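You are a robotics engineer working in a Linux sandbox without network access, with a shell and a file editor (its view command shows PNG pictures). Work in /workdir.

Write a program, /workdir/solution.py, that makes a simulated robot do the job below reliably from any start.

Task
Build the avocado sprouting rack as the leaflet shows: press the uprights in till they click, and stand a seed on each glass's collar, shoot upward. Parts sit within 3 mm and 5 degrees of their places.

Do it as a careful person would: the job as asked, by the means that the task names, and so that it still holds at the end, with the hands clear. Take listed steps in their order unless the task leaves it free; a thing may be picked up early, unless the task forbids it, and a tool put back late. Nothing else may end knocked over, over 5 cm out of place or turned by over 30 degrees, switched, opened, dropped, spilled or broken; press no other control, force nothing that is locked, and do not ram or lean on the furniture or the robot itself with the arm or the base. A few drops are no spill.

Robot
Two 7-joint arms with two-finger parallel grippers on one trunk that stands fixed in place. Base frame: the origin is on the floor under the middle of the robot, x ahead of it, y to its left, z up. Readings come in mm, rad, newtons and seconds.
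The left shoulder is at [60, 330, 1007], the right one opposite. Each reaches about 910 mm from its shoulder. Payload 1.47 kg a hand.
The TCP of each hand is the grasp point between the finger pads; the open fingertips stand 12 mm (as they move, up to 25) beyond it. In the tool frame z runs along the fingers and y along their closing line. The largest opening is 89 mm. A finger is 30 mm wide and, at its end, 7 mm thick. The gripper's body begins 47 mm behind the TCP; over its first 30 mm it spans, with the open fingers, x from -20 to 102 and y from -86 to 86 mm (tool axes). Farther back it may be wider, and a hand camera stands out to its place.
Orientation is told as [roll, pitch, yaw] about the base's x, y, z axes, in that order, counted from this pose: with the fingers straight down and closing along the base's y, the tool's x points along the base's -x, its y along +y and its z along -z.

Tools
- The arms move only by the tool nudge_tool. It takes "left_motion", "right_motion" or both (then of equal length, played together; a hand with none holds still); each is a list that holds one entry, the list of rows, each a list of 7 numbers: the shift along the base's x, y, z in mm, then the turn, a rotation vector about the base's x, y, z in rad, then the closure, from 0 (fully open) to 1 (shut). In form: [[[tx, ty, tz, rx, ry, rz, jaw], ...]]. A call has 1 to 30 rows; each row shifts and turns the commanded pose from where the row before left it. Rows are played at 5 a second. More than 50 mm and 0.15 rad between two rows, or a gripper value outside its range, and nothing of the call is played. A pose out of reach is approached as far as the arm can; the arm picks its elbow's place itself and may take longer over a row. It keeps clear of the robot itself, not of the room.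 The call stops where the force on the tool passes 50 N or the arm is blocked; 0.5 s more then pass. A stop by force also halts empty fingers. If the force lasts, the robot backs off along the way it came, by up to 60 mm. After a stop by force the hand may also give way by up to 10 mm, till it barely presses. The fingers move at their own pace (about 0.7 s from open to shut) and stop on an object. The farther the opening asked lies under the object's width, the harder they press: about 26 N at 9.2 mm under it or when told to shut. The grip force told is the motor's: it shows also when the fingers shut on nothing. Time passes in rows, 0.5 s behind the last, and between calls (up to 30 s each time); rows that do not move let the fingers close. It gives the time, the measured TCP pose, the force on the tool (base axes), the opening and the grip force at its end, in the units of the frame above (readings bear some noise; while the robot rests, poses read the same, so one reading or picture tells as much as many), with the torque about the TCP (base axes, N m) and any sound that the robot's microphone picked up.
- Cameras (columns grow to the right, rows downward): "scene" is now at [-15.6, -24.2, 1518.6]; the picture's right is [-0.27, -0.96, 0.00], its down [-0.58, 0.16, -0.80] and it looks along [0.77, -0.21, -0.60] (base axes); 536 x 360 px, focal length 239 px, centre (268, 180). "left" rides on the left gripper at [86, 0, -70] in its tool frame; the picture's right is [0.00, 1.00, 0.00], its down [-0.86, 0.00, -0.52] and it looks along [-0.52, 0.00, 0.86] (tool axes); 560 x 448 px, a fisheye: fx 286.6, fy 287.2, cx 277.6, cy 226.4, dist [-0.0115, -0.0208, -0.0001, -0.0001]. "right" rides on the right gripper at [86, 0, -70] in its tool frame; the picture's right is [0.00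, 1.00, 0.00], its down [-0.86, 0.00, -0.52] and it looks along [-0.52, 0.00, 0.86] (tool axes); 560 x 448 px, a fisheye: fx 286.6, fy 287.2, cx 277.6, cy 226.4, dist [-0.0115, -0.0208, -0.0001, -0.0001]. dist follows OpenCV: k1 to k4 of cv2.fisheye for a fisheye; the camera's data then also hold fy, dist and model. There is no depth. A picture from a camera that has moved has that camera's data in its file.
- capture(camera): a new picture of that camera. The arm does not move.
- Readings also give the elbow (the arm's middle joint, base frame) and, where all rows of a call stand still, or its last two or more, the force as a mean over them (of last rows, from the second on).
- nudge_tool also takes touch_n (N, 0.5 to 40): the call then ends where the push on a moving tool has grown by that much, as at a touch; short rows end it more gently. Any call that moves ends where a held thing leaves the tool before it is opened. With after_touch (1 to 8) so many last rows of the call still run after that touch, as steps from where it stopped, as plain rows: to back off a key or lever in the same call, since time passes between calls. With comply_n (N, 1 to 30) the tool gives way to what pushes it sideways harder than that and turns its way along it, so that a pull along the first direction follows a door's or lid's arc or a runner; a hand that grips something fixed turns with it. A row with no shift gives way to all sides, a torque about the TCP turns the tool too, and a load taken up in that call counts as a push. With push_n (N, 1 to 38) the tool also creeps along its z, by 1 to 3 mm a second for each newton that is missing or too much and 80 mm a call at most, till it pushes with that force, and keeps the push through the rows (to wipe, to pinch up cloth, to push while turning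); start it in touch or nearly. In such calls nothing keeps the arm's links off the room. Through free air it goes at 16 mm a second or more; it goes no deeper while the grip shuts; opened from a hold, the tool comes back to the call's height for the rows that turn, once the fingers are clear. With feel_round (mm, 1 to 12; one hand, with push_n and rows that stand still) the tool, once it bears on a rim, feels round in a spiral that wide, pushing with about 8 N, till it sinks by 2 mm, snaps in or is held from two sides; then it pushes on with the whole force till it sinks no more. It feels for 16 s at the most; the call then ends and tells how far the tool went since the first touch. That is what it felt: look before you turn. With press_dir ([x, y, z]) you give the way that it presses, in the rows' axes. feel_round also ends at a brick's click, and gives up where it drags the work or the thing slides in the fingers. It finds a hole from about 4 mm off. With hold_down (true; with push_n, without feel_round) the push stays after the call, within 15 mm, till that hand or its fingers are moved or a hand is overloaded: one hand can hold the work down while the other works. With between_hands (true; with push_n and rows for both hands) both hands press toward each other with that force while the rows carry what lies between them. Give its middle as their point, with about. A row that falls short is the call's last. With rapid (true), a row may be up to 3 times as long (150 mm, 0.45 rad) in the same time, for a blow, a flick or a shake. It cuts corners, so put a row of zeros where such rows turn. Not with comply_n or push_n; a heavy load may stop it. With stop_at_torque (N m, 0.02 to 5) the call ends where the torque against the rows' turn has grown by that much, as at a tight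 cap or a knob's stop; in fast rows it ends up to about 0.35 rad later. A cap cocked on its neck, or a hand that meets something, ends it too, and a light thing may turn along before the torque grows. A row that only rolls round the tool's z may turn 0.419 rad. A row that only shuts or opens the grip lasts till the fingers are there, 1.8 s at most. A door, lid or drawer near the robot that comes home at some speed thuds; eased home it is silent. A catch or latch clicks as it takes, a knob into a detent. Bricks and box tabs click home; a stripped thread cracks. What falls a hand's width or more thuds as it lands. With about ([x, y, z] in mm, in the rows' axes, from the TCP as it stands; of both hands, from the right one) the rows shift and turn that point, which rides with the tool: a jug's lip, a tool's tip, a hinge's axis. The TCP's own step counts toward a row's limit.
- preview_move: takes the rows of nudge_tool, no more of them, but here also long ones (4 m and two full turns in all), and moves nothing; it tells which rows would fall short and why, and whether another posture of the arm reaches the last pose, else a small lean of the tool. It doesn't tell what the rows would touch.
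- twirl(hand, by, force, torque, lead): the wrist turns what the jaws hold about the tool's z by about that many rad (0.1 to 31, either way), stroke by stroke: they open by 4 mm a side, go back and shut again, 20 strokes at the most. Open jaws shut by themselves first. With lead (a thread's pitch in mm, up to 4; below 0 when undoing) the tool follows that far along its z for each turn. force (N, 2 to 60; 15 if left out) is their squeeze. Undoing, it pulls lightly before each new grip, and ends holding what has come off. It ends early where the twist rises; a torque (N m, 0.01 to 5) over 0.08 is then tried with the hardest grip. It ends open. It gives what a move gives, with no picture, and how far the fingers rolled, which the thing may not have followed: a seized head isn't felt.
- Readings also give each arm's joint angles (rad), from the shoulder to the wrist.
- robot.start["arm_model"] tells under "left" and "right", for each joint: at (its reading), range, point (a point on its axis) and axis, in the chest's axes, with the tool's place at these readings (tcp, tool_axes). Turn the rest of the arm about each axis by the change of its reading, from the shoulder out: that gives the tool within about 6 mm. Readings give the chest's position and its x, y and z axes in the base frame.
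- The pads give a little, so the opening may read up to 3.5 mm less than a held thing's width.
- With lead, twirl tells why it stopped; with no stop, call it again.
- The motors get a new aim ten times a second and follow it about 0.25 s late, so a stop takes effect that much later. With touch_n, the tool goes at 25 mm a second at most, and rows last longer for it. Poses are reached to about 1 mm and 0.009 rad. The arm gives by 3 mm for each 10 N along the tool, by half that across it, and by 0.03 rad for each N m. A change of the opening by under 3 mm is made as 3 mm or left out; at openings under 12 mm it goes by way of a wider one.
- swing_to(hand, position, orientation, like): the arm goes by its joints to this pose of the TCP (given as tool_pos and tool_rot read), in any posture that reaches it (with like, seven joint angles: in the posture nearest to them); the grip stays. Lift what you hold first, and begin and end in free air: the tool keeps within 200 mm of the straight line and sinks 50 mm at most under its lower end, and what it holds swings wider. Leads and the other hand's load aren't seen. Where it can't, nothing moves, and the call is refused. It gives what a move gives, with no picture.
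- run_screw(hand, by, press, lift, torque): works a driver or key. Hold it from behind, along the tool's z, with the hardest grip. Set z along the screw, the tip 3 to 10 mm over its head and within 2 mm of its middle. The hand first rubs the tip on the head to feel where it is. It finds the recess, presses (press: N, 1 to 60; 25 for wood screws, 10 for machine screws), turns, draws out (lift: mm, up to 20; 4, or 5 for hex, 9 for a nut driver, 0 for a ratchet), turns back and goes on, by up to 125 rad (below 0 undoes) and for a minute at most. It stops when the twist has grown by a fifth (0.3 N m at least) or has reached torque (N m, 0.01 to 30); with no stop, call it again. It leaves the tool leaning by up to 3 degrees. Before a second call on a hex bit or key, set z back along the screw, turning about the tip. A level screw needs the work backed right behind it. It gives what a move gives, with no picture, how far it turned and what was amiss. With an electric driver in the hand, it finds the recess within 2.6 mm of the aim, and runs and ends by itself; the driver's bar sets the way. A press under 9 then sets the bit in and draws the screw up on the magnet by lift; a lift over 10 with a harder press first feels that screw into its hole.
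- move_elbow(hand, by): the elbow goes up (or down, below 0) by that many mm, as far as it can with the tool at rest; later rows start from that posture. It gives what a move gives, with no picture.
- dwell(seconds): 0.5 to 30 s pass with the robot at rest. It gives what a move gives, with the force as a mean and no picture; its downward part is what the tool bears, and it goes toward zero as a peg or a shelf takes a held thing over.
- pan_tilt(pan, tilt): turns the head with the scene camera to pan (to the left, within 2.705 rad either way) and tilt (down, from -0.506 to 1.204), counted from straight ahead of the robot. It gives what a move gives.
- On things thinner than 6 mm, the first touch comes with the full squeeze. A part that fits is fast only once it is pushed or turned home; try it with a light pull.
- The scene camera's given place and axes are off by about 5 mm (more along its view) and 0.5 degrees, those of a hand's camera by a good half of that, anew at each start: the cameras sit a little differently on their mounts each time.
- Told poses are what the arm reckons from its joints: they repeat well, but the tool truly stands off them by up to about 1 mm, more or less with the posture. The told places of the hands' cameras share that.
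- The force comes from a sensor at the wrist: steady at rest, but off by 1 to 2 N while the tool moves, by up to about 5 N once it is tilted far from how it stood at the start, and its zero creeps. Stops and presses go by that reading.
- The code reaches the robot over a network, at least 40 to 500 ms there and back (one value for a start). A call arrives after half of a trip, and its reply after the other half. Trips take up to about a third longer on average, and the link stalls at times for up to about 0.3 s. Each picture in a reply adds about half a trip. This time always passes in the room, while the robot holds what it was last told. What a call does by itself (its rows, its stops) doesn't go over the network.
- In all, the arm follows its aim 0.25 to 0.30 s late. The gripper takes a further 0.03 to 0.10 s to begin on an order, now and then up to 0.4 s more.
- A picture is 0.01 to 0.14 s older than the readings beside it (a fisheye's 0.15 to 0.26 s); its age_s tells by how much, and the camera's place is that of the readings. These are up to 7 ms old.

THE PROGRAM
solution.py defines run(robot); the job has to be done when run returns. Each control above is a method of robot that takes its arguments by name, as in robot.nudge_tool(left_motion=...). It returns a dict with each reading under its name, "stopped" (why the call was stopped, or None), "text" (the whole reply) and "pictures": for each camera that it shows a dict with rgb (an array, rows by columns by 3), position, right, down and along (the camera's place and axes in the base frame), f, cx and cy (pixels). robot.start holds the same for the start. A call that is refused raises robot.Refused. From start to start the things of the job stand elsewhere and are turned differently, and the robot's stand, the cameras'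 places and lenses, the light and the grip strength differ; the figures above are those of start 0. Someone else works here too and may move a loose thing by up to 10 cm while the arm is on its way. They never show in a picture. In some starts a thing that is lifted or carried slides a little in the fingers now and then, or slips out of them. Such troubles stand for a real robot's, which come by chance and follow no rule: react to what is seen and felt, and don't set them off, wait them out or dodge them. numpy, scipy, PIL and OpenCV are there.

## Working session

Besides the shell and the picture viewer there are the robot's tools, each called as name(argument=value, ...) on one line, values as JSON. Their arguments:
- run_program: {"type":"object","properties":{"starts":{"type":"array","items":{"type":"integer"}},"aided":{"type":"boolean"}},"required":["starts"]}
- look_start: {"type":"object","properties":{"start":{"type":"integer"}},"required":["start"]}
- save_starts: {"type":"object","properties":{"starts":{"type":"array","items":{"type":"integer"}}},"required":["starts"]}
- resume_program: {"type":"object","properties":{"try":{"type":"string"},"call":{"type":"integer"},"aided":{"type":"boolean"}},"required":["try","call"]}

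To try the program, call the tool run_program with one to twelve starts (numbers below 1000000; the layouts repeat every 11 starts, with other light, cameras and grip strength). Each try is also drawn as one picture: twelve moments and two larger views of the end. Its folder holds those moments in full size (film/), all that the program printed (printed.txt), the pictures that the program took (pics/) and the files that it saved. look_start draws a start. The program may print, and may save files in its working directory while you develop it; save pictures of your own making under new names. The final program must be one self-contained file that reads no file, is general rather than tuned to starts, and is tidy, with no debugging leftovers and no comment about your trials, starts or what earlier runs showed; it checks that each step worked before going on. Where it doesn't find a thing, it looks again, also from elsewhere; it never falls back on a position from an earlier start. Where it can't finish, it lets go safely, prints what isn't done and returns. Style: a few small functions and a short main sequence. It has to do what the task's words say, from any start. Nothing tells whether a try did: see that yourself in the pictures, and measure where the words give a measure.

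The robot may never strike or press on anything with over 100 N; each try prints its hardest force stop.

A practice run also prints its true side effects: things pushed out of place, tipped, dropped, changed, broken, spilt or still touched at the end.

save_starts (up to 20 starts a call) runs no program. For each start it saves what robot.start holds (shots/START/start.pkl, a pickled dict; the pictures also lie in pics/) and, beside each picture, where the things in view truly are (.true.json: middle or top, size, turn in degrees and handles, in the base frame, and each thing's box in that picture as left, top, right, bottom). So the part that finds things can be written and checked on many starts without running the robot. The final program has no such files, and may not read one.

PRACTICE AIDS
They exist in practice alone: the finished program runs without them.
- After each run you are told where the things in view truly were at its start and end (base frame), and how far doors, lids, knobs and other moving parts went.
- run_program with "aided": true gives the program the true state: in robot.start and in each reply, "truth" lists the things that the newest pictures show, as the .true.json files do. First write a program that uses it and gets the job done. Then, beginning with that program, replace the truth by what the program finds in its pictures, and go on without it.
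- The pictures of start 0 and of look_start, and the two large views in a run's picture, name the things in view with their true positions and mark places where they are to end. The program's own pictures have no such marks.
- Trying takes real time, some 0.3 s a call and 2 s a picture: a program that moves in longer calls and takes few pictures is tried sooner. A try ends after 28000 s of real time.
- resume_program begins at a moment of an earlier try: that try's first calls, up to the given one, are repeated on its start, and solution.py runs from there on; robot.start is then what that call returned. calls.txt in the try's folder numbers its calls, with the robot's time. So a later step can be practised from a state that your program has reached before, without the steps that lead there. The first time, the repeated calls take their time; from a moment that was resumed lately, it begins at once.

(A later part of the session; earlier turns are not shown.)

run_program(starts=[0], aided=true)

```text
start 0: the program ran to its end; ended at 27 s after 26 calls; force stops 0; side effects: none; picture: runs/002_start0/film.png
truly, at the start (base frame, mm): rack base middle [702.0, -64.0, 764.0], turned -90.0 degrees; sprouting glass middle [695.0, 176.0, 806.0], turned -90.0 degrees; sprouting glass middle [695.0, 256.0, 806.0], turned -90.0 degrees; sprouting glass middle [775.0, 176.0, 806.0], turned -90.0 degrees; sprouting glass middle [775.0, 256.0, 806.0], turned -90.0 degrees; rack rail middle [592.0, -65.0, 760.0], turned -90.0 degrees; seed collar middle [594.0, -300.0, 763.0], turned -90.0 degrees; sprouted seed middle [750.0, -299.0, 785.0], turned -90.0 degrees; seed collar middle [594.0, -385.0, 763.0], turned -90.0 degrees; sprouted seed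 middle [750.0, -369.0, 785.0], turned -40.0 degrees; seed collar middle [676.0, -300.0, 763.0], turned -90.0 degrees; sprouted seed middle [818.0, -299.0, 785.0], turned 10.0 degrees; seed collar middle [676.0, -385.0, 763.0], turned -90.0 degrees; sprouted seed middle [818.0, -369.0, 785.0], turned 60.0 degrees; rack upright middle [598.0, 247.0, 800.0], turned -90.0 degrees; rack upright middle [598.0, 183.0, 800.0], turned -90.0 degrees
truly, at the end (base frame, mm): rack base middle [702.0, -64.0, 764.0], turned -90.0 degrees; sprouting glass middle [695.0, 176.0, 806.0], turned -90.0 degrees; sprouting glass middle [695.0, 256.0, 806.0], turned -90.0 degrees; sprouting glass middle [775.0, 176.0, 806.0], turned -90.0 degrees; sprouting glass middle [775.0, 256.0, 806.0], turned -90.0 degrees; rack rail middle [592.0, -65.0, 760.0], turned -90.0 degrees; seed collar middle [594.0, -300.0, 763.0], turned -90.0 degrees; sprouted seed middle [750.0, -299.0, 785.0], turned -90.0 degrees; seed collar middle [594.0, -385.0, 763.0], turned -90.0 degrees; sprouted seed middle [750.0, -369.0, 785.0], turned -40.0 degrees; seed collar middle [676.0, -300.0, 763.0], turned -90.0 degrees; sprouted seed middle [818.0, -299.0, 785.0], turned 10.0 degrees; seed collar middle [676.0, -385.0, 763.0], turned -90.0 degrees; sprouted seed middle [818.0, -369.0, 785.0], turned 60.0 degrees; rack upright middle [598.0, 247.0, 800.0], turned -90.0 degrees; rack upright middle [598.0, 183.0, 800.0], turned -90.0 degrees
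0, 0, 0] [450.2, 300.4, 1049.6] [-0.002, 0.0, 0.0] None []
t: 1.8
left_tool_pos: [450.2, 300.4, 1049.6]
left_tool_rot: [-0.002, 0.0, 0.0]
left_ft_force: [0.0, 0.0, 0.2]
left_wrist_torque: [0.01, 0.0, 0.0]
left_gripper_width: 88.8
left_grasp_force: 0.1
left_joint angles: [0.304, -0.305, -0.197, 2.108, -0.059, 1.332, -3.012]
left_elbow: [25.9, 351.1, 1302.0]
right_tool_pos: [384.7, -256.9, 1089.7]
right_tool_rot: [0.0, 0.0, 0.002]
right_ft_force: [-0.1, 0.0, 0.0]
right_wrist_torque: [0.0, -0.02, 0.0]
right_gripper_width: 88.8
right_grasp_force: 0.0
right_joint angles: [1.306, -0.744, -0.712, 2.121, -0.459, 1.621, -2.429]
right_elbow: [49.1, -502.1, 1250.0]
left joints allow a turn about the tool's z of: [0.0, -6.283]
chest position: [-0.0, -0.1, 1007.1]
chest axes: [[1.0, 0.0001, 0.0], [-0.0001, 1.0, 0.0], [0.0, 0.0, 1.0]]
head pan, tilt: [-0.272, 0.648]
dict_keys(['stopped', 'text', 't', 'left_tool_pos', 'left_tool_rot', 'left_ft_force', 'left_wrist_torque', 'left_gripper_width', 'left_grasp_force', 'left_joint angles', 'left_elbow', 'right_tool_pos', 'right_tool_rot', 'right_ft_force', 'right_wrist_torque', 'right_gripper_width', 'right_grasp_force', 'right_joint angles', 'right_elbow', "left joints allow a turn about the tool's z of", 'chest position', 'chest axes', 'head pan, tilt', 'truth', 'pictures'])
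right [600, -64, 1050] [0, 0, 0] [599.8, -63.7, 1049.6] [-0.002, 0.0, 0.0] None []
taken
dict_keys(['stopped', 'text', 'taken', 'truth', 'pictures'])
right [720, -64, 960] [0, -0.7, 0] [719.5, -64.0, 961.3] [-0.002, -0.698, 0.005] None []
right [780, -10, 930] [0, -0.7, 0] [780.3, -11.0, 929.1] [0.004, -0.698, -0.002] None []
right [780, -120, 930] [0, -0.7, 0] [780.0, -117.5, 929.4] [0.002, -0.705, -0.007] None []
right [780, -10, 860] [0, -0.7, 0] [780.6, -10.1, 861.5] [0.0, -0.7, 0.004] None []
right [780, -120, 860] [0, -0.7, 0] [779.9, -120.9, 860.0] [-0.004, -0.702, 0.002] None []
right [600, -64, 900] [0, 0, 0] [599.8, -62.9, 900.2] [0.003, -0.002, 0.0] None []
right [640, -340, 900] [0, 0, 0] [639.5, -340.7, 900.3] [0.0, 0.004, -0.001] None []
right [760, -340, 900] [0, 0, 0] [759.5, -338.8, 899.4] [0.0, 0.0, -0.002] None []
right [500, -340, 1000] [0, 0, 0] [500.5, -341.6, 1000.7] [0.0, 0.0, -0.002] None []
left [600, 215, 950] [0, 0, 0] [600.5, 213.9, 950.0] [0.0, 0.002, 0.002] None []
left [720, 215, 950] [0, 0, 0] [719.6, 215.4, 950.7] [0.0, 0.0, -0.007] None []
left [700, 70, 900] [0, 0, 0] [700.1, 70.5, 899.6] [0.003, 0.001, 0.003] None []
```

```bash
cd /workdir; ls runs/002_start0 runs/002_start0/pics; cat runs/002_start0/calls.txt | head -30
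```

```text
runs/002_start0:
calls.txt
film
film.png
pics
printed.txt
solution.py

runs/002_start0/pics:
000_left.json
000_left.png
000_right.json
000_right.png
000_scene.json
000_scene.png
003_right.json
003_right.png
006_right.json
006_right.png
008_right.json
008_right.png
010_right.json
010_right.png
013_right.json
013_right.png
015_right.json
015_right.png
017_right.json
017_right.png
020_right.json
020_right.png
022_right.json
022_right.png
026_left.json
026_left.png
028_left.json
028_left.png
030_left.json
030_left.png
1 1.8 s nudge_tool
2 4.2 s nudge_tool
3 4.3 s capture
4 6.2 s nudge_tool
5 6.2 s capture
6 7.5 s nudge_tool
7 7.6 s capture
8 9.7 s nudge_tool
9 9.8 s capture
10 11.3 s nudge_tool
11 11.3 s capture
12 12.8 s nudge_tool
13 12.9 s capture
14 14.8 s nudge_tool
15 14.8 s capture
16 17.3 s nudge_tool
17 17.4 s capture
18 19.2 s nudge_tool
19 19.3 s capture
20 22.6 s nudge_tool
21 24.3 s nudge_tool
22 24.4 s capture
23 25.6 s nudge_tool
24 25.7 s capture
25 27.2 s nudge_tool
26 27.3 s capture
```

```bash
cd /workdir; cat > dev/mont.py <<'EOF'
import sys
from PIL import Image
def mont(files,out,cols=2,scale=1.0,rot=False):
    ims=[Image.open(f).convert('RGB') for f in files]
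    if rot: ims=[i.rotate(180) for i in ims]
    ims=[i.resize((int(i.width*scale),int(i.height*scale)),Image.LANCZOS) for i in ims]
    w=max(i.width for i in ims);h=max(i.height for i in ims)
    W=Image.new('RGB',(w*cols,h*((len(ims)+cols-1)//cols)))
    for k,i in enumerate(ims): W.paste(i,((k%cols)*w,(k//cols)*h))
    W.save(out)
if __name__=='__main__':
    mont(sys.argv[5:],sys.argv[1],int(sys.argv[2]),float(sys.argv[3]),int(sys.argv[4]))
EOF
cd runs/002_start0/pics; python3 /workdir/dev/mont.py /workdir/pics/a.png 2 1.7 1 006_right.png 008_right.png 013_right.png 015_right.png
```

```text
(no output)
```

View /workdir/pics/a.png

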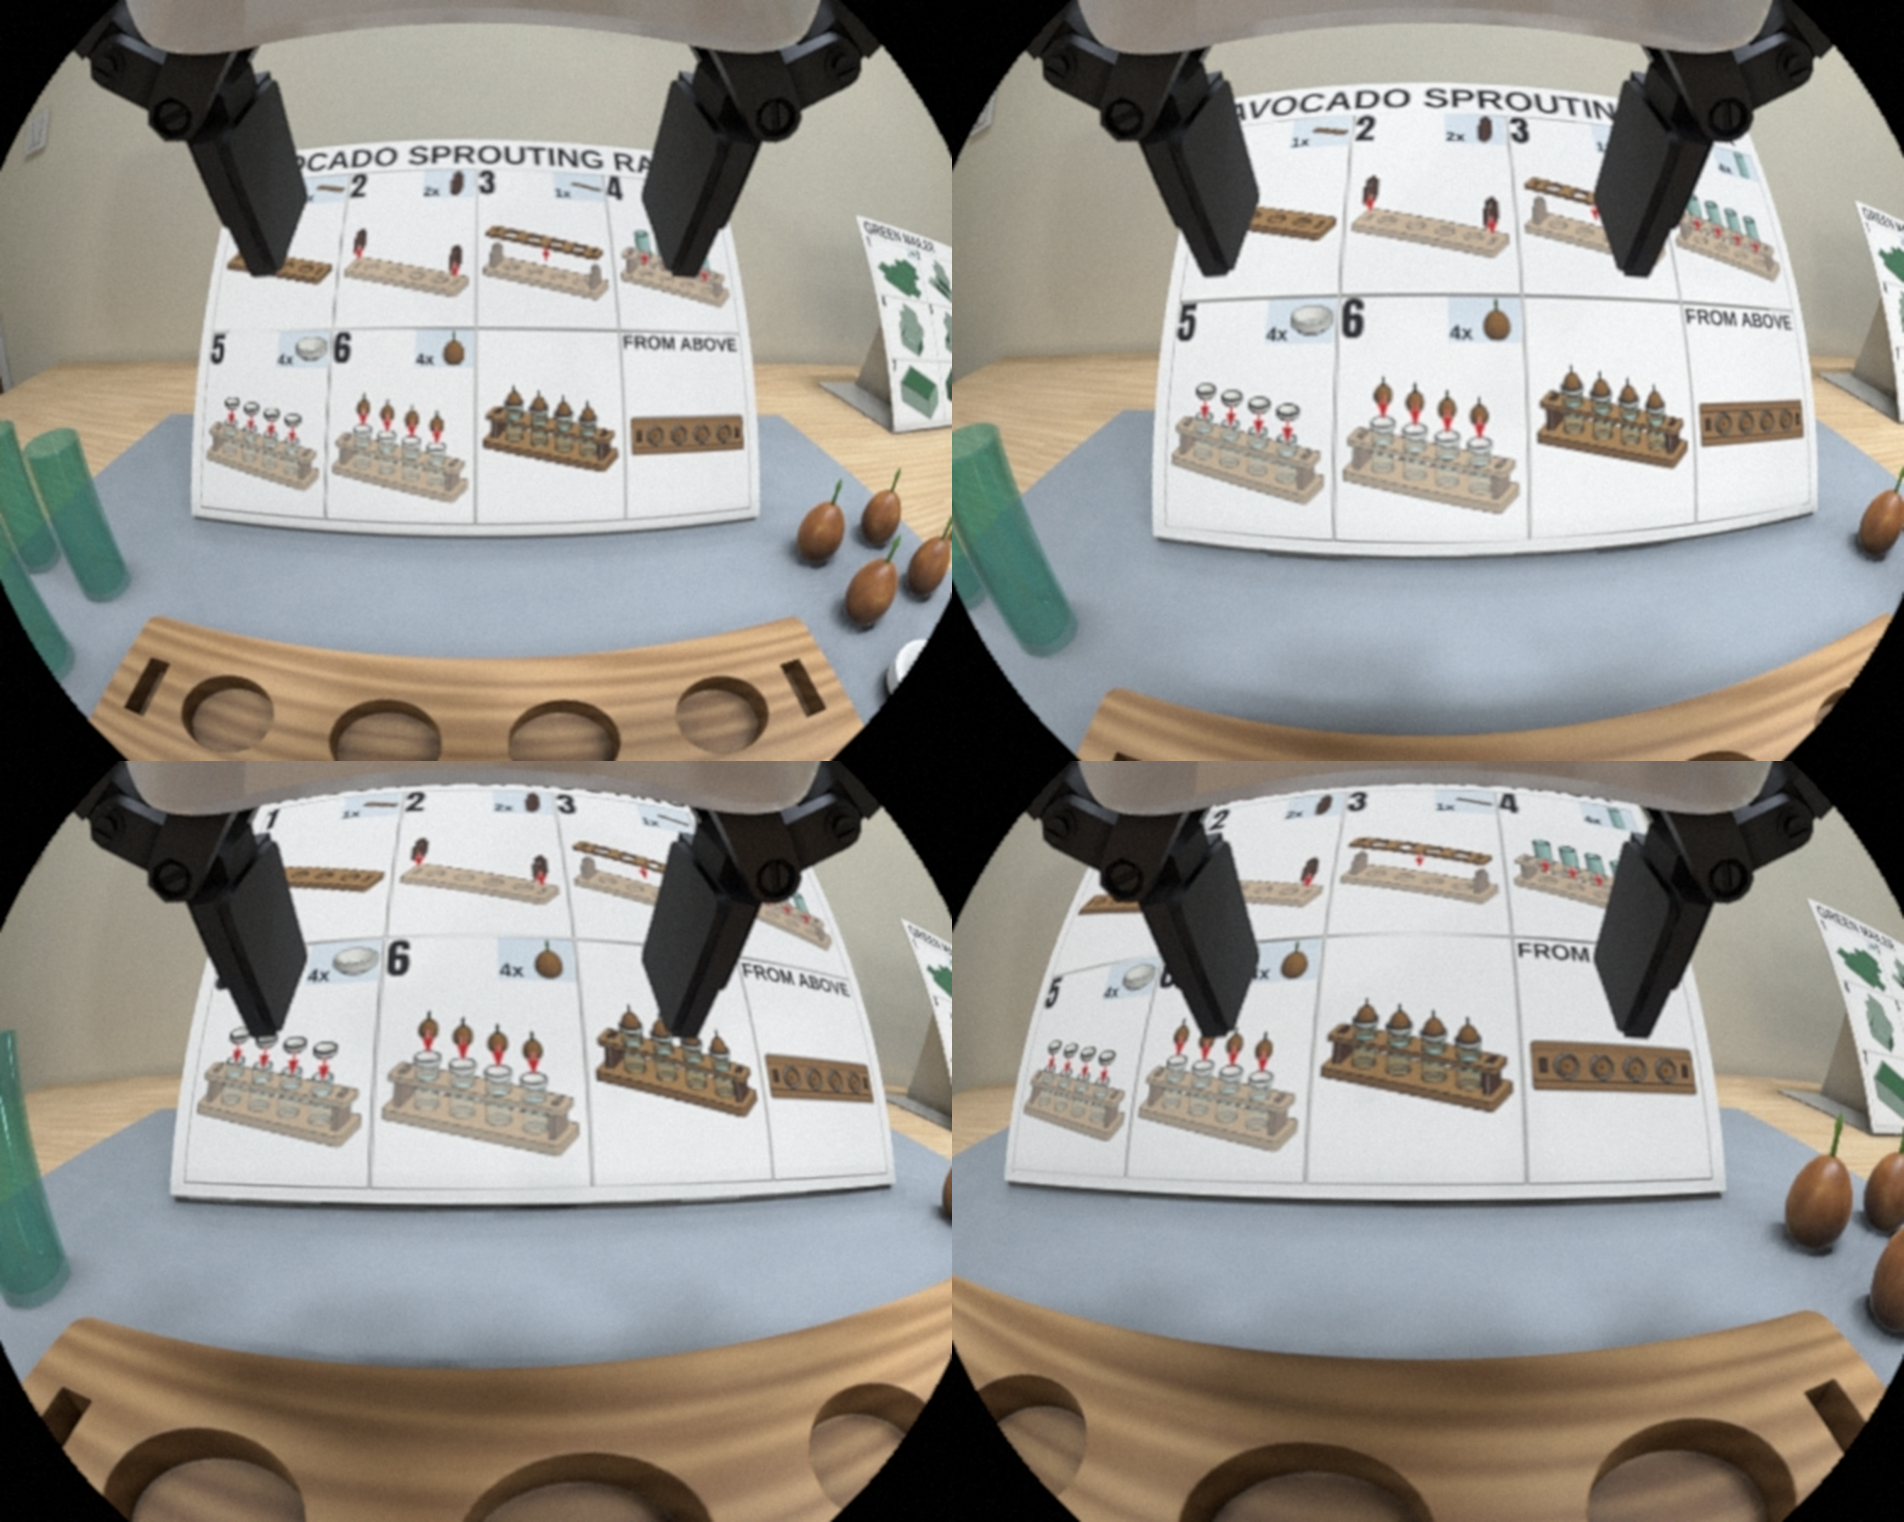

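```bash
cd /workdir/runs/002_start0/pics; python3 /workdir/dev/mont.py /workdir/pics/a.png 3 1.2 1 017_right.png 020_right.png 022_right.png 026_left.png 028_left.png 030_left.png
```

```text
(no output)
```

View /workdir/pics/a.png

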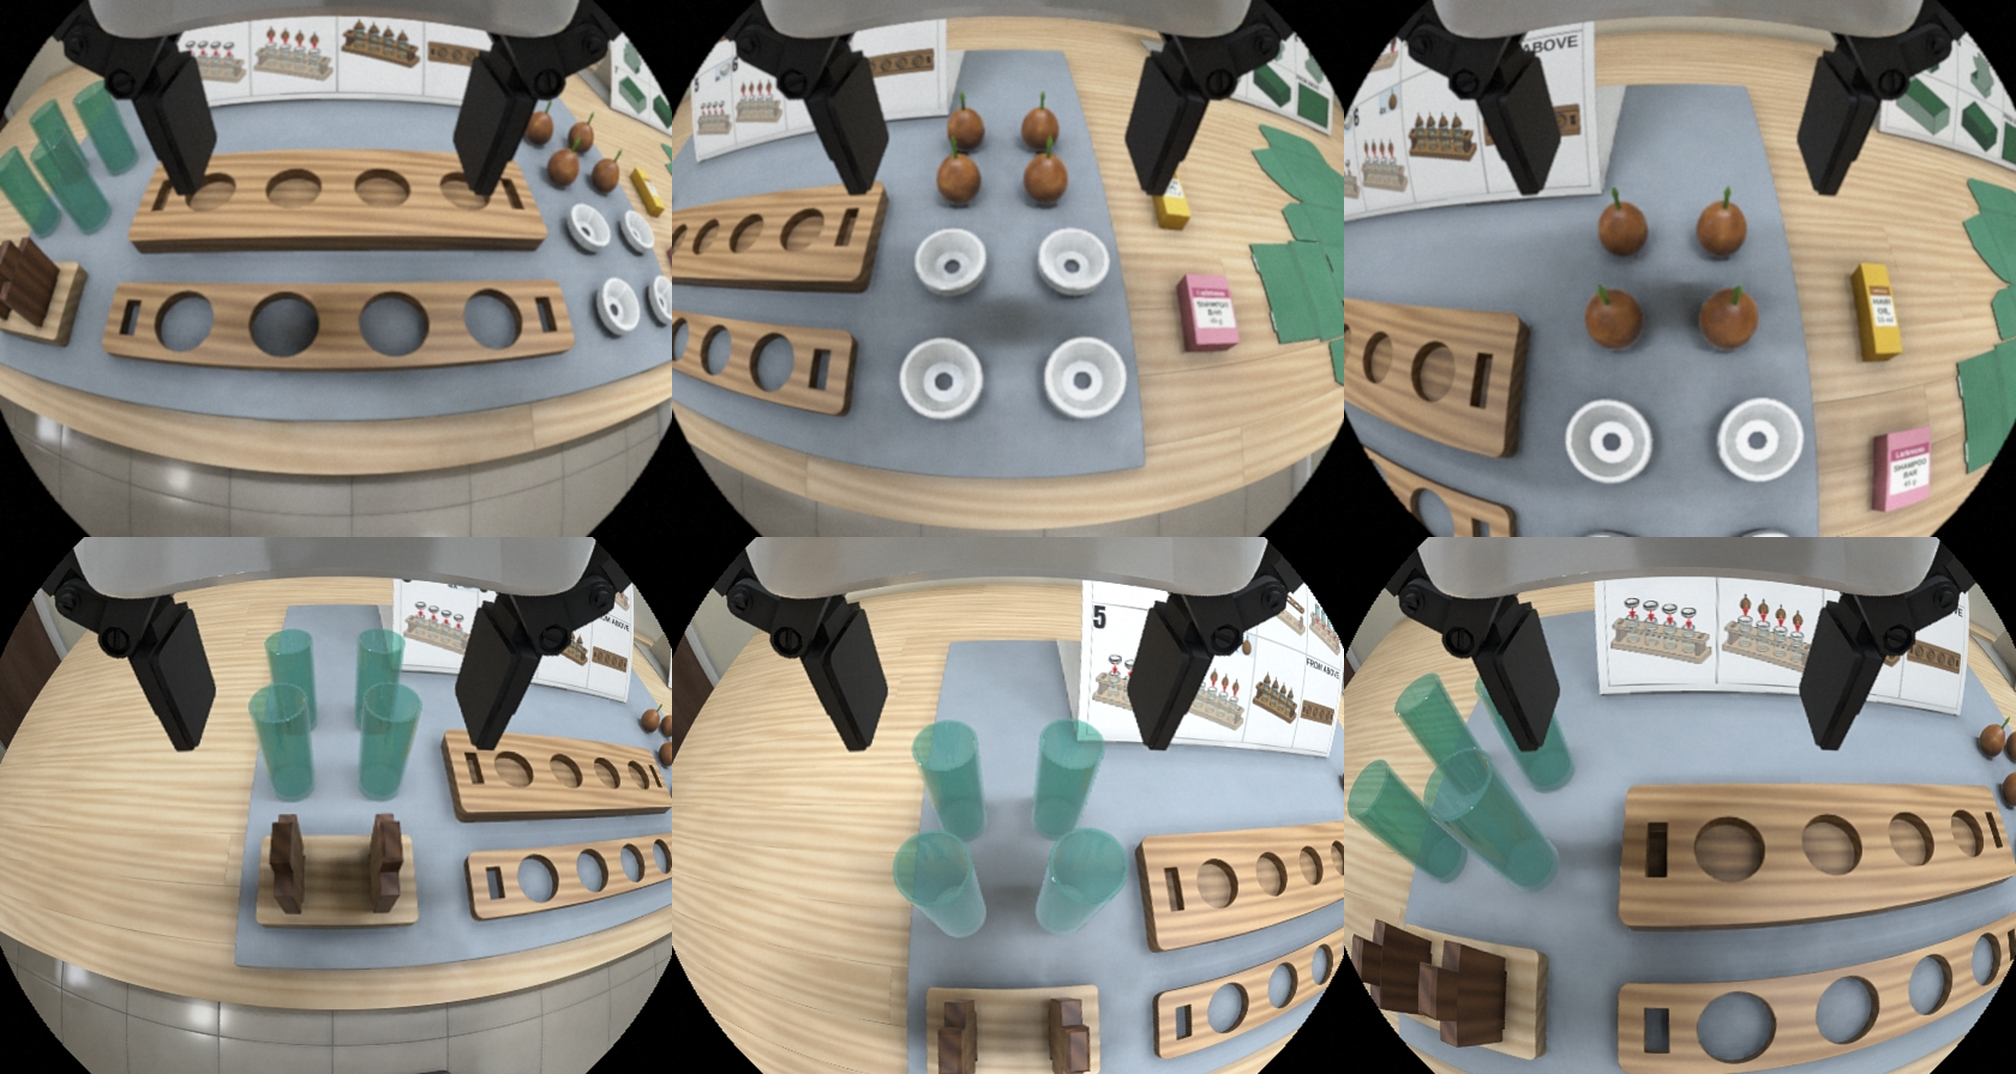

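```bash
cd /workdir; cat > dev/lib.py <<'EOF'
import numpy as np, json, cv2, pickle
from PIL import Image
def load(path):
    path=path.replace('.png','').replace('.json','')
    c=json.load(open(path+'.json'))
    for k in ('position','right','down','along'): c[k]=np.array(c[k],float)
    c['rgb']=np.array(Image.open(path+'.png').convert('RGB'))
    return c
def project(c,P):
    P=np.asarray(P,float); d=P-c['position']
    x,y,z=d@c['right'],d@c['down'],d@c['along']
    if 'dist' in c:
        r=np.hypot(x,y)+1e-9; t=np.arctan2(r,z); k=c['dist']; t2=t*t
        td=t*(1+t2*(k[0]+t2*(k[1]+t2*(k[2]+t2*k[3]))))
        return np.stack([c['cx']+c['f']*td*x/r,c['cy']+c['fy']*td*y/r],-1)
    return np.stack([c['cx']+c['f']*x/z,c['cy']+c['f']*y/z],-1)
def ray(c,uv):
    uv=np.asarray(uv,float)
    a=(uv[...,0]-c['cx'])/c['f']; b=(uv[...,1]-c['cy'])/c.get('fy',c['f'])
    if 'dist' in c:
        td=np.hypot(a,b)+1e-9; t=td.copy(); k=c['dist']
        for _ in range(10):
            t2=t*t; t=td/(1+t2*(k[0]+t2*(k[1]+t2*(k[2]+t2*k[3]))))
        x,y,z=np.sin(t)*a/td,np.sin(t)*b/td,np.cos(t)
    else: x,y,z=a,b,np.ones_like(a)
    return x[...,None]*c['right']+y[...,None]*c['down']+z[...,None]*c['along']
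def onplane(c,uv,z):
    d=ray(c,uv); return c['position']+d*((z-c['position'][2])/d[...,2])[...,None]
def plane(c,o,u,v,ur,vr,s=4,grid=10):
    """image of plane: columns along u, rows along v"""
    U=np.arange(ur[0],ur[1],1/s); V=np.arange(vr[0],vr[1],1/s)
    P=np.array(o,float)+U[None,:,None]*np.array(u,float)+V[:,None,None]*np.array(v,float)
    uv=project(c,P).astype(np.float32)
    im=cv2.remap(c['rgb'],uv[...,0],uv[...,1],cv2.INTER_CUBIC)
    if grid:
        for a in range(int(np.ceil(ur[0]/grid))*grid,int(ur[1]),grid):
            x=int(round((a-ur[0])*s)); im[::4,min(x,im.shape[1]-1)]=(255,0,0) if a%(5*grid)==0 else (0,255,255)
            if a%(2*grid)==0: cv2.putText(im,str(a),(x+1,10),0,0.35,(255,255,0),1)
        for a in range(int(np.ceil(vr[0]/grid))*grid,int(vr[1]),grid):
            y=int(round((a-vr[0])*s)); im[min(y,im.shape[0]-1),::4]=(255,0,0) if a%(5*grid)==0 else (0,255,255)
            if a%(2*grid)==0: cv2.putText(im,str(a),(1,y-1),0,0.35,(255,255,0),1)
    return im
def stack(ims,cols=1):
    w=max(i.shape[1] for i in ims);h=max(i.shape[0] for i in ims)
    W=np.zeros((h*((len(ims)+cols-1)//cols),w*cols,3),np.uint8)
    for k,i in enumerate(ims):
        if i.ndim==2: i=np.dstack([i]*3)
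        W[(k//cols)*h:(k//cols)*h+i.shape[0],(k%cols)*w:(k%cols)*w+i.shape[1]]=i
    return W
def save(im,p='/workdir/pics/a.png'): Image.fromarray(im).save(p)
EOF
cd dev; python3 -c "
from lib import *
D='/workdir/runs/002_start0/pics/'
a=load(D+'003_right'); b=load(D+'017_right'); c=load(D+'030_left'); d=load(D+'022_right')
ims=[plane(x,[702,-64,774],[0,-1,0],[-1,0,0],(-185,185),(-55,55),4.5) for x in (b,c)]+[plane(x,[592,-65,766],[0,-1,0],[-1,0,0],(-185,185),(-55,55),4.5) for x in (b,)]
save(stack(ims))
"
```

```text
(no output)
```

View /workdir/pics/a.png

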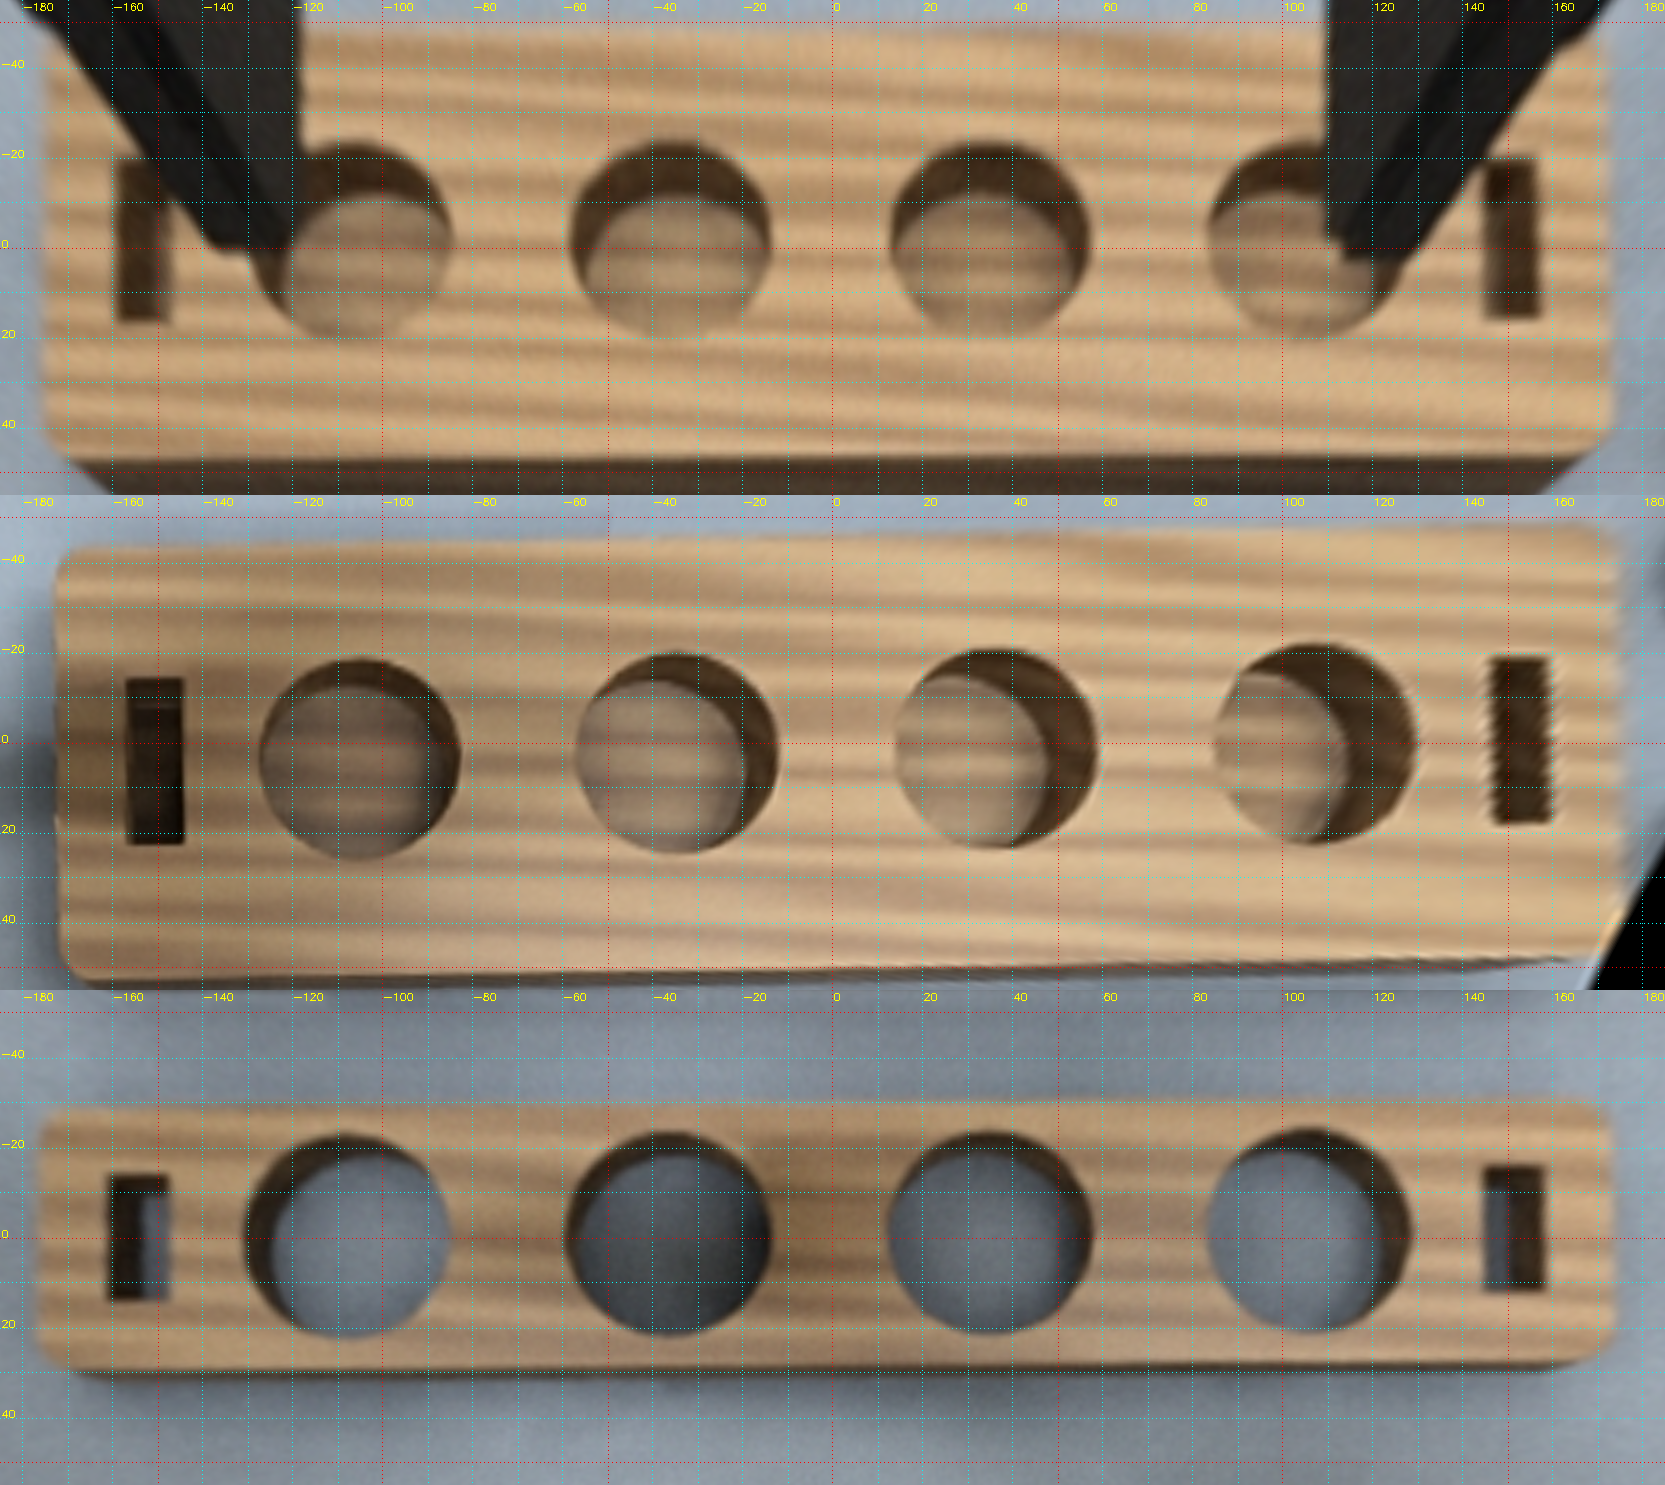

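```bash
cd /workdir; cat > dev/kin.py <<'EOF'
import numpy as np, pickle
from scipy.spatial.transform import Rotation as Rot
from scipy.optimize import least_squares
S=pickle.load(open('/workdir/shots/0/start.pkl','rb'))
R0=np.diag([-1.,1,-1])
def fk(h,q):
    m=S['arm_model'][h]; R=np.eye(3); t=np.zeros(3); pts=[]
    for a,p,at,qq in zip(m['axis'],m['point'],m['at'],q):
        a=np.array(a)/np.linalg.norm(a); p=np.array(p)
        pts.append(R@p+t+[0,0,1007])
        Q=Rot.from_rotvec(a*(qq-at)).as_matrix()
        t=t+R@(p-Q@p); R=R@Q
    return R@np.array(m['tcp'])+t+[0,0,1007], R@np.array(m['tool_axes']).T, pts
def tool(az,lean):
    return (Rot.from_euler('z',az)*Rot.from_euler('y',-lean)*Rot.from_euler('z',np.pi)).as_matrix()@R0
def wristdist(h,p,R):
    sh=np.array([60,330 if h=='left' else -330,1007.])
    c=np.array(p)-246.8*R[:,2]; d=c-sh; ax=d@R[:,2]; rad=np.linalg.norm(d-ax*R[:,2])
    return np.hypot(ax,rad-76)
if __name__=='__main__':
    m=S['arm_model']['left']; P=np.array(m['point']); print([np.linalg.norm(P[i+1]-P[i]) for i in range(6)], np.linalg.norm(P[3]-P[0]))
    for name,h,p in [('slotR','left',(715,-228,830)),('slotR','right',(715,-228,830)),('slotL','left',(705,72,830)),('up','right',(594,242,830)),('up2','right',(594,306,830)),('hole4','left',(714,-183,860)),('hole3','left',(711,-113,860)),('hole1','right',(695,98,880)),('farglass','left',(775,160,850)),('farseed','right',(837,-378,780)),('farseed','right',(829,-259,780)),('rail','right',(585,-6,760)),('railon','right',(695,-7,840)),('railon','left',(710,-78,840))]:
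        sh=np.array([60,330 if h=='left' else -330]); az=np.arctan2(p[1]-sh[1],p[0]-sh[0])
        print(name,h,'az %.0f'%np.degrees(az),'radial',[int(wristdist(h,p,tool(az,np.radians(l)))) for l in (0,10,20,30,40,50,60)],'az0',[int(wristdist(h,p,tool(0,np.radians(l)))) for l in (0,10,20,30,40,50,60)],'az90',[int(wristdist(h,p,tool(np.sign(az)*np.pi/2,np.radians(l)))) for l in (0,10,20,30,40,50,60)])
EOF
python3 dev/kin.py
cat > solution.py <<'EOF'
import numpy as np, pickle, time
from scipy.spatial.transform import Rotation as Rot
def ori(az,lean): return Rot.from_euler('z',az,degrees=True)*Rot.from_euler('y',-lean,degrees=True)*Rot.from_euler('z',np.pi)
def run(robot):
    st={'r':robot.start}
    def pose(h):
        r=st['r']; return np.array(r[h+'_tool_pos']), Rot.from_euler('xyz',r[h+'_tool_rot'])
    def rep(h,p,q1,tag):
        r=st['r']; p0,q0=pose(h)
        print(tag,h,r['t'],np.round(p0-p,1),np.round((q0*q1.inv()).as_rotvec(),3),r['stopped'],r[h+'_joint angles'],r[h+'_ft_force'])
    def go(h,p,q1,jaw=0):
        p0,q0=pose(h)
        d=np.array(p)-p0; w=(q1*q0.inv()).as_rotvec()
        n=int(max(np.linalg.norm(d)/40,np.linalg.norm(w)/0.12))+1
        rows=[[*(d/n),*(w/n),jaw] for _ in range(n)]
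        st['r']=robot.nudge_tool(**{h+'_motion':[[[float(x) for x in row] for row in rows]]})
        rep(h,p,q1,'go  ')
    def look(h,p,q,jaw=0):
        go(h,p,q,jaw)
        st['r']=robot.dwell(seconds=0.5); rep(h,p,q,'dwel')
        go(h,p,q,jaw)
        r=robot.capture(camera=h)
        return r
    for h,y in (('left',250),('right',-300)):
        r=robot.swing_to(hand=h,position=[500,y,1050],orientation=[float(x) for x in ori(0,0).as_euler('xyz')],like=[0,0,0,1.9,0,1.3,0]); st['r']=r; print(r['text'])
    r=look('right',[600,-340,880],ori(0,30)); print(r['truth'])
    look('right',[560,-340,800],ori(0,0))
    look('right',[700,-340,880],ori(0,30))
    look('right',[640,-340,900],ori(0,0))
    go('right',[600,-340,950],ori(0,30))
    look('right',[640,-65,900],ori(0,30))
    look('right',[560,-65,950],ori(0,20))
    look('right',[580,30,860],ori(90,30))
    look('right',[590,100,860],ori(90,75))
    go('right',[560,-65,950],ori(45,30))
    go('right',[500,-300,1000],ori(0,20))
    look('left',[570,215,900],ori(0,30))
    look('left',[520,215,900],ori(0,0))
    look('left',[700,215,930],ori(0,30))
    look('left',[660,60,900],ori(0,30))
    look('left',[660,-100,900],ori(-30,35))
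EOF
```

```text
[np.float64(0.0), np.float64(292.9582052102313), np.float64(52.52028179665453), np.float64(351.1157786257975), np.float64(0.0), np.float64(123.24451306244832)] 297.71659342401455
slotR left az -40 radial [787, 744, 705, 671, 644, 627, 620] az0 [787, 755, 725, 699, 678, 662, 652] az90 [787, 759, 734, 713, 695, 682, 674]
slotR right az 9 radial [591, 547, 507, 473, 447, 431, 428] az0 [591, 548, 508, 475, 449, 433, 427] az90 [591, 585, 581, 580, 581, 585, 591]
slotL left az -22 radial [622, 579, 539, 505, 479, 463, 458] az0 [622, 582, 545, 514, 489, 472, 462] az90 [622, 607, 594, 584, 577, 573, 573]
up right az 47 radial [709, 666, 627, 593, 566, 549, 544] az0 [709, 680, 654, 631, 613, 599, 591] az90 [709, 678, 650, 625, 605, 591, 581]
up2 right az 50 radial [757, 714, 675, 641, 614, 597, 590] az0 [757, 730, 705, 684, 666, 654, 646] az90 [757, 724, 695, 669, 648, 632, 622]
hole4 left az -38 radial [761, 718, 677, 642, 614, 595, 586] az0 [761, 727, 696, 668, 645, 627, 616] az90 [761, 735, 710, 689, 671, 658, 649]
hole3 left az -34 radial [718, 674, 634, 598, 570, 551, 543] az0 [718, 682, 649, 620, 595, 577, 565] az90 [718, 694, 672, 653, 637, 625, 618]
hole1 right az 34 radial [700, 656, 615, 578, 549, 528, 518] az0 [700, 663, 629, 599, 574, 555, 542] az90 [700, 675, 653, 634, 617, 605, 597]
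farglass left az -13 radial [665, 621, 581, 546, 518, 500, 493] az0 [665, 622, 583, 549, 522, 503, 494] az90 [665, 655, 648, 642, 639, 639, 641]
farseed right az -4 radial [702, 660, 623, 591, 568, 555, 553] az0 [702, 660, 623, 591, 568, 555, 553] az90 [702, 701, 701, 704, 709, 716, 725]
farseed right az 5 radial [696, 654, 616, 585, 562, 549, 547] az0 [696, 654, 617, 585, 562, 549, 547] az90 [696, 693, 693, 694, 698, 705, 713]
rail right az 32 radial [540, 499, 462, 433, 414, 406, 411] az0 [540, 505, 475, 450, 432, 421, 416] az90 [540, 519, 502, 489, 480, 477, 478]
railon right az 27 radial [641, 598, 557, 523, 496, 479, 473] az0 [641, 602, 567, 536, 511, 494, 483] az90 [641, 622, 605, 591, 581, 574, 571]
railon left az -32 radial [696, 652, 612, 578, 551, 533, 527] az0 [696, 659, 625, 596, 572, 555, 544] az90 [696, 673, 653, 635, 622, 612, 607]
```

run_program(starts=[0], aided=true)

```text
start 0: the program ran to its end; ended at 67 s after 57 calls; force stops 0; side effects: none; picture: runs/003_start0/film.png
truly, at the start (base frame, mm): rack base middle [702.0, -64.0, 764.0], turned -90.0 degrees; sprouting glass middle [695.0, 176.0, 806.0], turned -90.0 degrees; sprouting glass middle [695.0, 256.0, 806.0], turned -90.0 degrees; sprouting glass middle [775.0, 176.0, 806.0], turned -90.0 degrees; sprouting glass middle [775.0, 256.0, 806.0], turned -90.0 degrees; rack rail middle [592.0, -65.0, 760.0], turned -90.0 degrees; seed collar middle [594.0, -300.0, 763.0], turned -90.0 degrees; sprouted seed middle [750.0, -299.0, 785.0], turned -90.0 degrees; seed collar middle [594.0, -385.0, 763.0], turned -90.0 degrees; sprouted seed middle [750.0, -369.0, 785.0], turned -40.0 degrees; seed collar middle [676.0, -300.0, 763.0], turned -90.0 degrees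; sprouted seed middle [818.0, -299.0, 785.0], turned 10.0 degrees; seed collar middle [676.0, -385.0, 763.0], turned -90.0 degrees; sprouted seed middle [818.0, -369.0, 785.0], turned 60.0 degrees; rack upright middle [598.0, 247.0, 800.0], turned -90.0 degrees; rack upright middle [598.0, 183.0, 800.0], turned -90.0 degrees
truly, at the end (base frame, mm): rack base middle [702.0, -64.0, 764.0], turned -90.0 degrees; sprouting glass middle [695.0, 176.0, 806.0], turned -90.0 degrees; sprouting glass middle [695.0, 256.0, 806.0], turned -90.0 degrees; sprouting glass middle [775.0, 176.0, 806.0], turned -90.0 degrees; sprouting glass middle [775.0, 256.0, 806.0], turned -90.0 degrees; rack rail middle [592.0, -65.0, 760.0], turned -90.0 degrees; seed collar middle [594.0, -300.0, 763.0], turned -90.0 degrees; sprouted seed middle [750.0, -299.0, 785.0], turned -90.0 degrees; seed collar middle [594.0, -385.0, 763.0], turned -90.0 degrees; sprouted seed middle [750.0, -369.0, 785.0], turned -40.0 degrees; seed collar middle [676.0, -300.0, 763.0], turned -90.0 degrees; sprouted seed middle [818.0, -299.0, 785.0], turned 10.0 degrees; seed collar middle [676.0, -385.0, 763.0], turned -90.0 degrees; sprouted seed middle [818.0, -369.0, 785.0], turned 60.0 degrees; rack upright middle [598.0, 247.0, 800.0], turned -90.0 degrees; rack upright middle [598.0, 183.0, 800.0], turned -90.0 degrees
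0.1  0.3] [0.001 0.004 0.002] None [-0.466, 1.353, 1.25, 1.77, 0.387, 0.333, -1.894] [1.8, -1.5, 0.0]
dwel right 40.6 [ 0.1 -0.1 -0.1] [0.    0.004 0.002] None [-0.466, 1.351, 1.248, 1.77, 0.387, 0.333, -1.894] [1.8, -1.6, -0.2]
go   right 41.5 [ 0.  -0.1 -0.1] [-0.002 -0.004  0.004] None [-0.466, 1.351, 1.25, 1.773, 0.384, 0.328, -1.899] [1.8, -1.4, 0.0]
go   right 44.3 [-0.5 -0.1 -0.5] [-0.001  0.001 -0.004] None [-0.25, 0.091, 0.723, 2.211, 0.274, 0.377, -0.557] [0.5, -0.5, 0.2]
go   right 46.3 [ 0.3 -0.1  0.4] [ 0.002 -0.002  0.004] None [-0.476, -0.41, 0.511, 2.414, 0.276, 0.752, -0.138] [0.0, -0.1, 0.2]
go   left 48.1 [-0.6  0.3 -0.2] [0.002 0.006 0.001] None [0.023, 0.038, 0.176, 2.409, -0.518, 0.213, 0.679] [0.2, -0.3, 0.4]
dwel left 49.2 [-0.2  0.2 -0.4] [-0.     0.004  0.   ] None [0.023, 0.038, 0.176, 2.407, -0.52, 0.211, 0.679] [0.0, 0.5, 0.7]
go   left 50.1 [0.1 0.  0.5] [-0.     0.004  0.   ] None [0.023, 0.037, 0.178, 2.407, -0.513, 0.215, 0.675] [-0.1, 0.4, 0.5]
go   left 52.0 [-0.4 -0.6  0.2] [-0.003 -0.006 -0.002] None [0.023, 0.091, 0.229, 2.14, -0.024, 0.909, 0.262] [0.0, 0.2, 0.0]
dwel left 53.1 [-0.3 -0.3  0.2] [-0.001 -0.006 -0.002] None [0.023, 0.091, 0.227, 2.14, -0.024, 0.909, 0.262] [0.0, 0.1, -0.2]
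go   left 53.9 [ 0.4 -0.4 -0.9] [ 0.     0.004 -0.002] None [0.023, 0.101, 0.227, 2.128, -0.028, 0.92, 0.264] [0.0, 0.1, 0.1]
go   left 55.7 [0.2 0.2 1. ] [-0.004  0.002  0.001] None [0.079, 0.351, 0.113, 1.899, -0.323, 0.396, 0.445] [-0.1, 0.7, 0.6]
dwel left 56.8 [-0.2  0.2  0.8] [-0.004 -0.001  0.001] None [0.08, 0.349, 0.112, 1.904, -0.326, 0.389, 0.447] [-0.3, 0.3, 0.5]
go   left 57.6 [-0.1  0.8 -0.4] [-0.003 -0.001  0.002] None [0.04, 0.353, 0.152, 1.902, -0.358, 0.393, 0.468] [0.2, 0.7, 0.2]
go   left 60.2 [0.5 0.5 0.6] [0.004 0.006 0.001] None [0.394, 0.44, 0.066, 1.822, -0.571, 0.473, 0.906] [0.1, 0.0, 0.5]
dwel left 61.2 [0.5 0.4 0.5] [0.004 0.006 0.001] None [0.394, 0.44, 0.066, 1.822, -0.571, 0.473, 0.908] [0.1, 0.0, 0.4]
go   left 62.9 [-0.1 -1.4 -0.8] [ 0.003 -0.003  0.001] None [0.403, 0.44, 0.058, 1.827, -0.586, 0.461, 0.925] [-0.2, 0.3, 0.7]
go   left 64.7 [-0.5  0.4  1.3] [-0.004  0.002 -0.001] None [0.384, 0.665, 0.281, 1.567, -0.553, 0.358, 0.496] [-0.3, 0.0, 0.7]
dwel left 65.7 [-0.8  0.8  1.2] [-0.005  0.003 -0.   ] None [0.384, 0.663, 0.281, 1.571, -0.553, 0.353, 0.497] [-0.1, 0.1, 0.6]
go   left 66.6 [ 0.6 -0.2 -0.1] [ 0.003  0.    -0.   ] None [0.393, 0.67, 0.272, 1.559, -0.559, 0.363, 0.501] [-0.1, 0.0, 0.8]
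```

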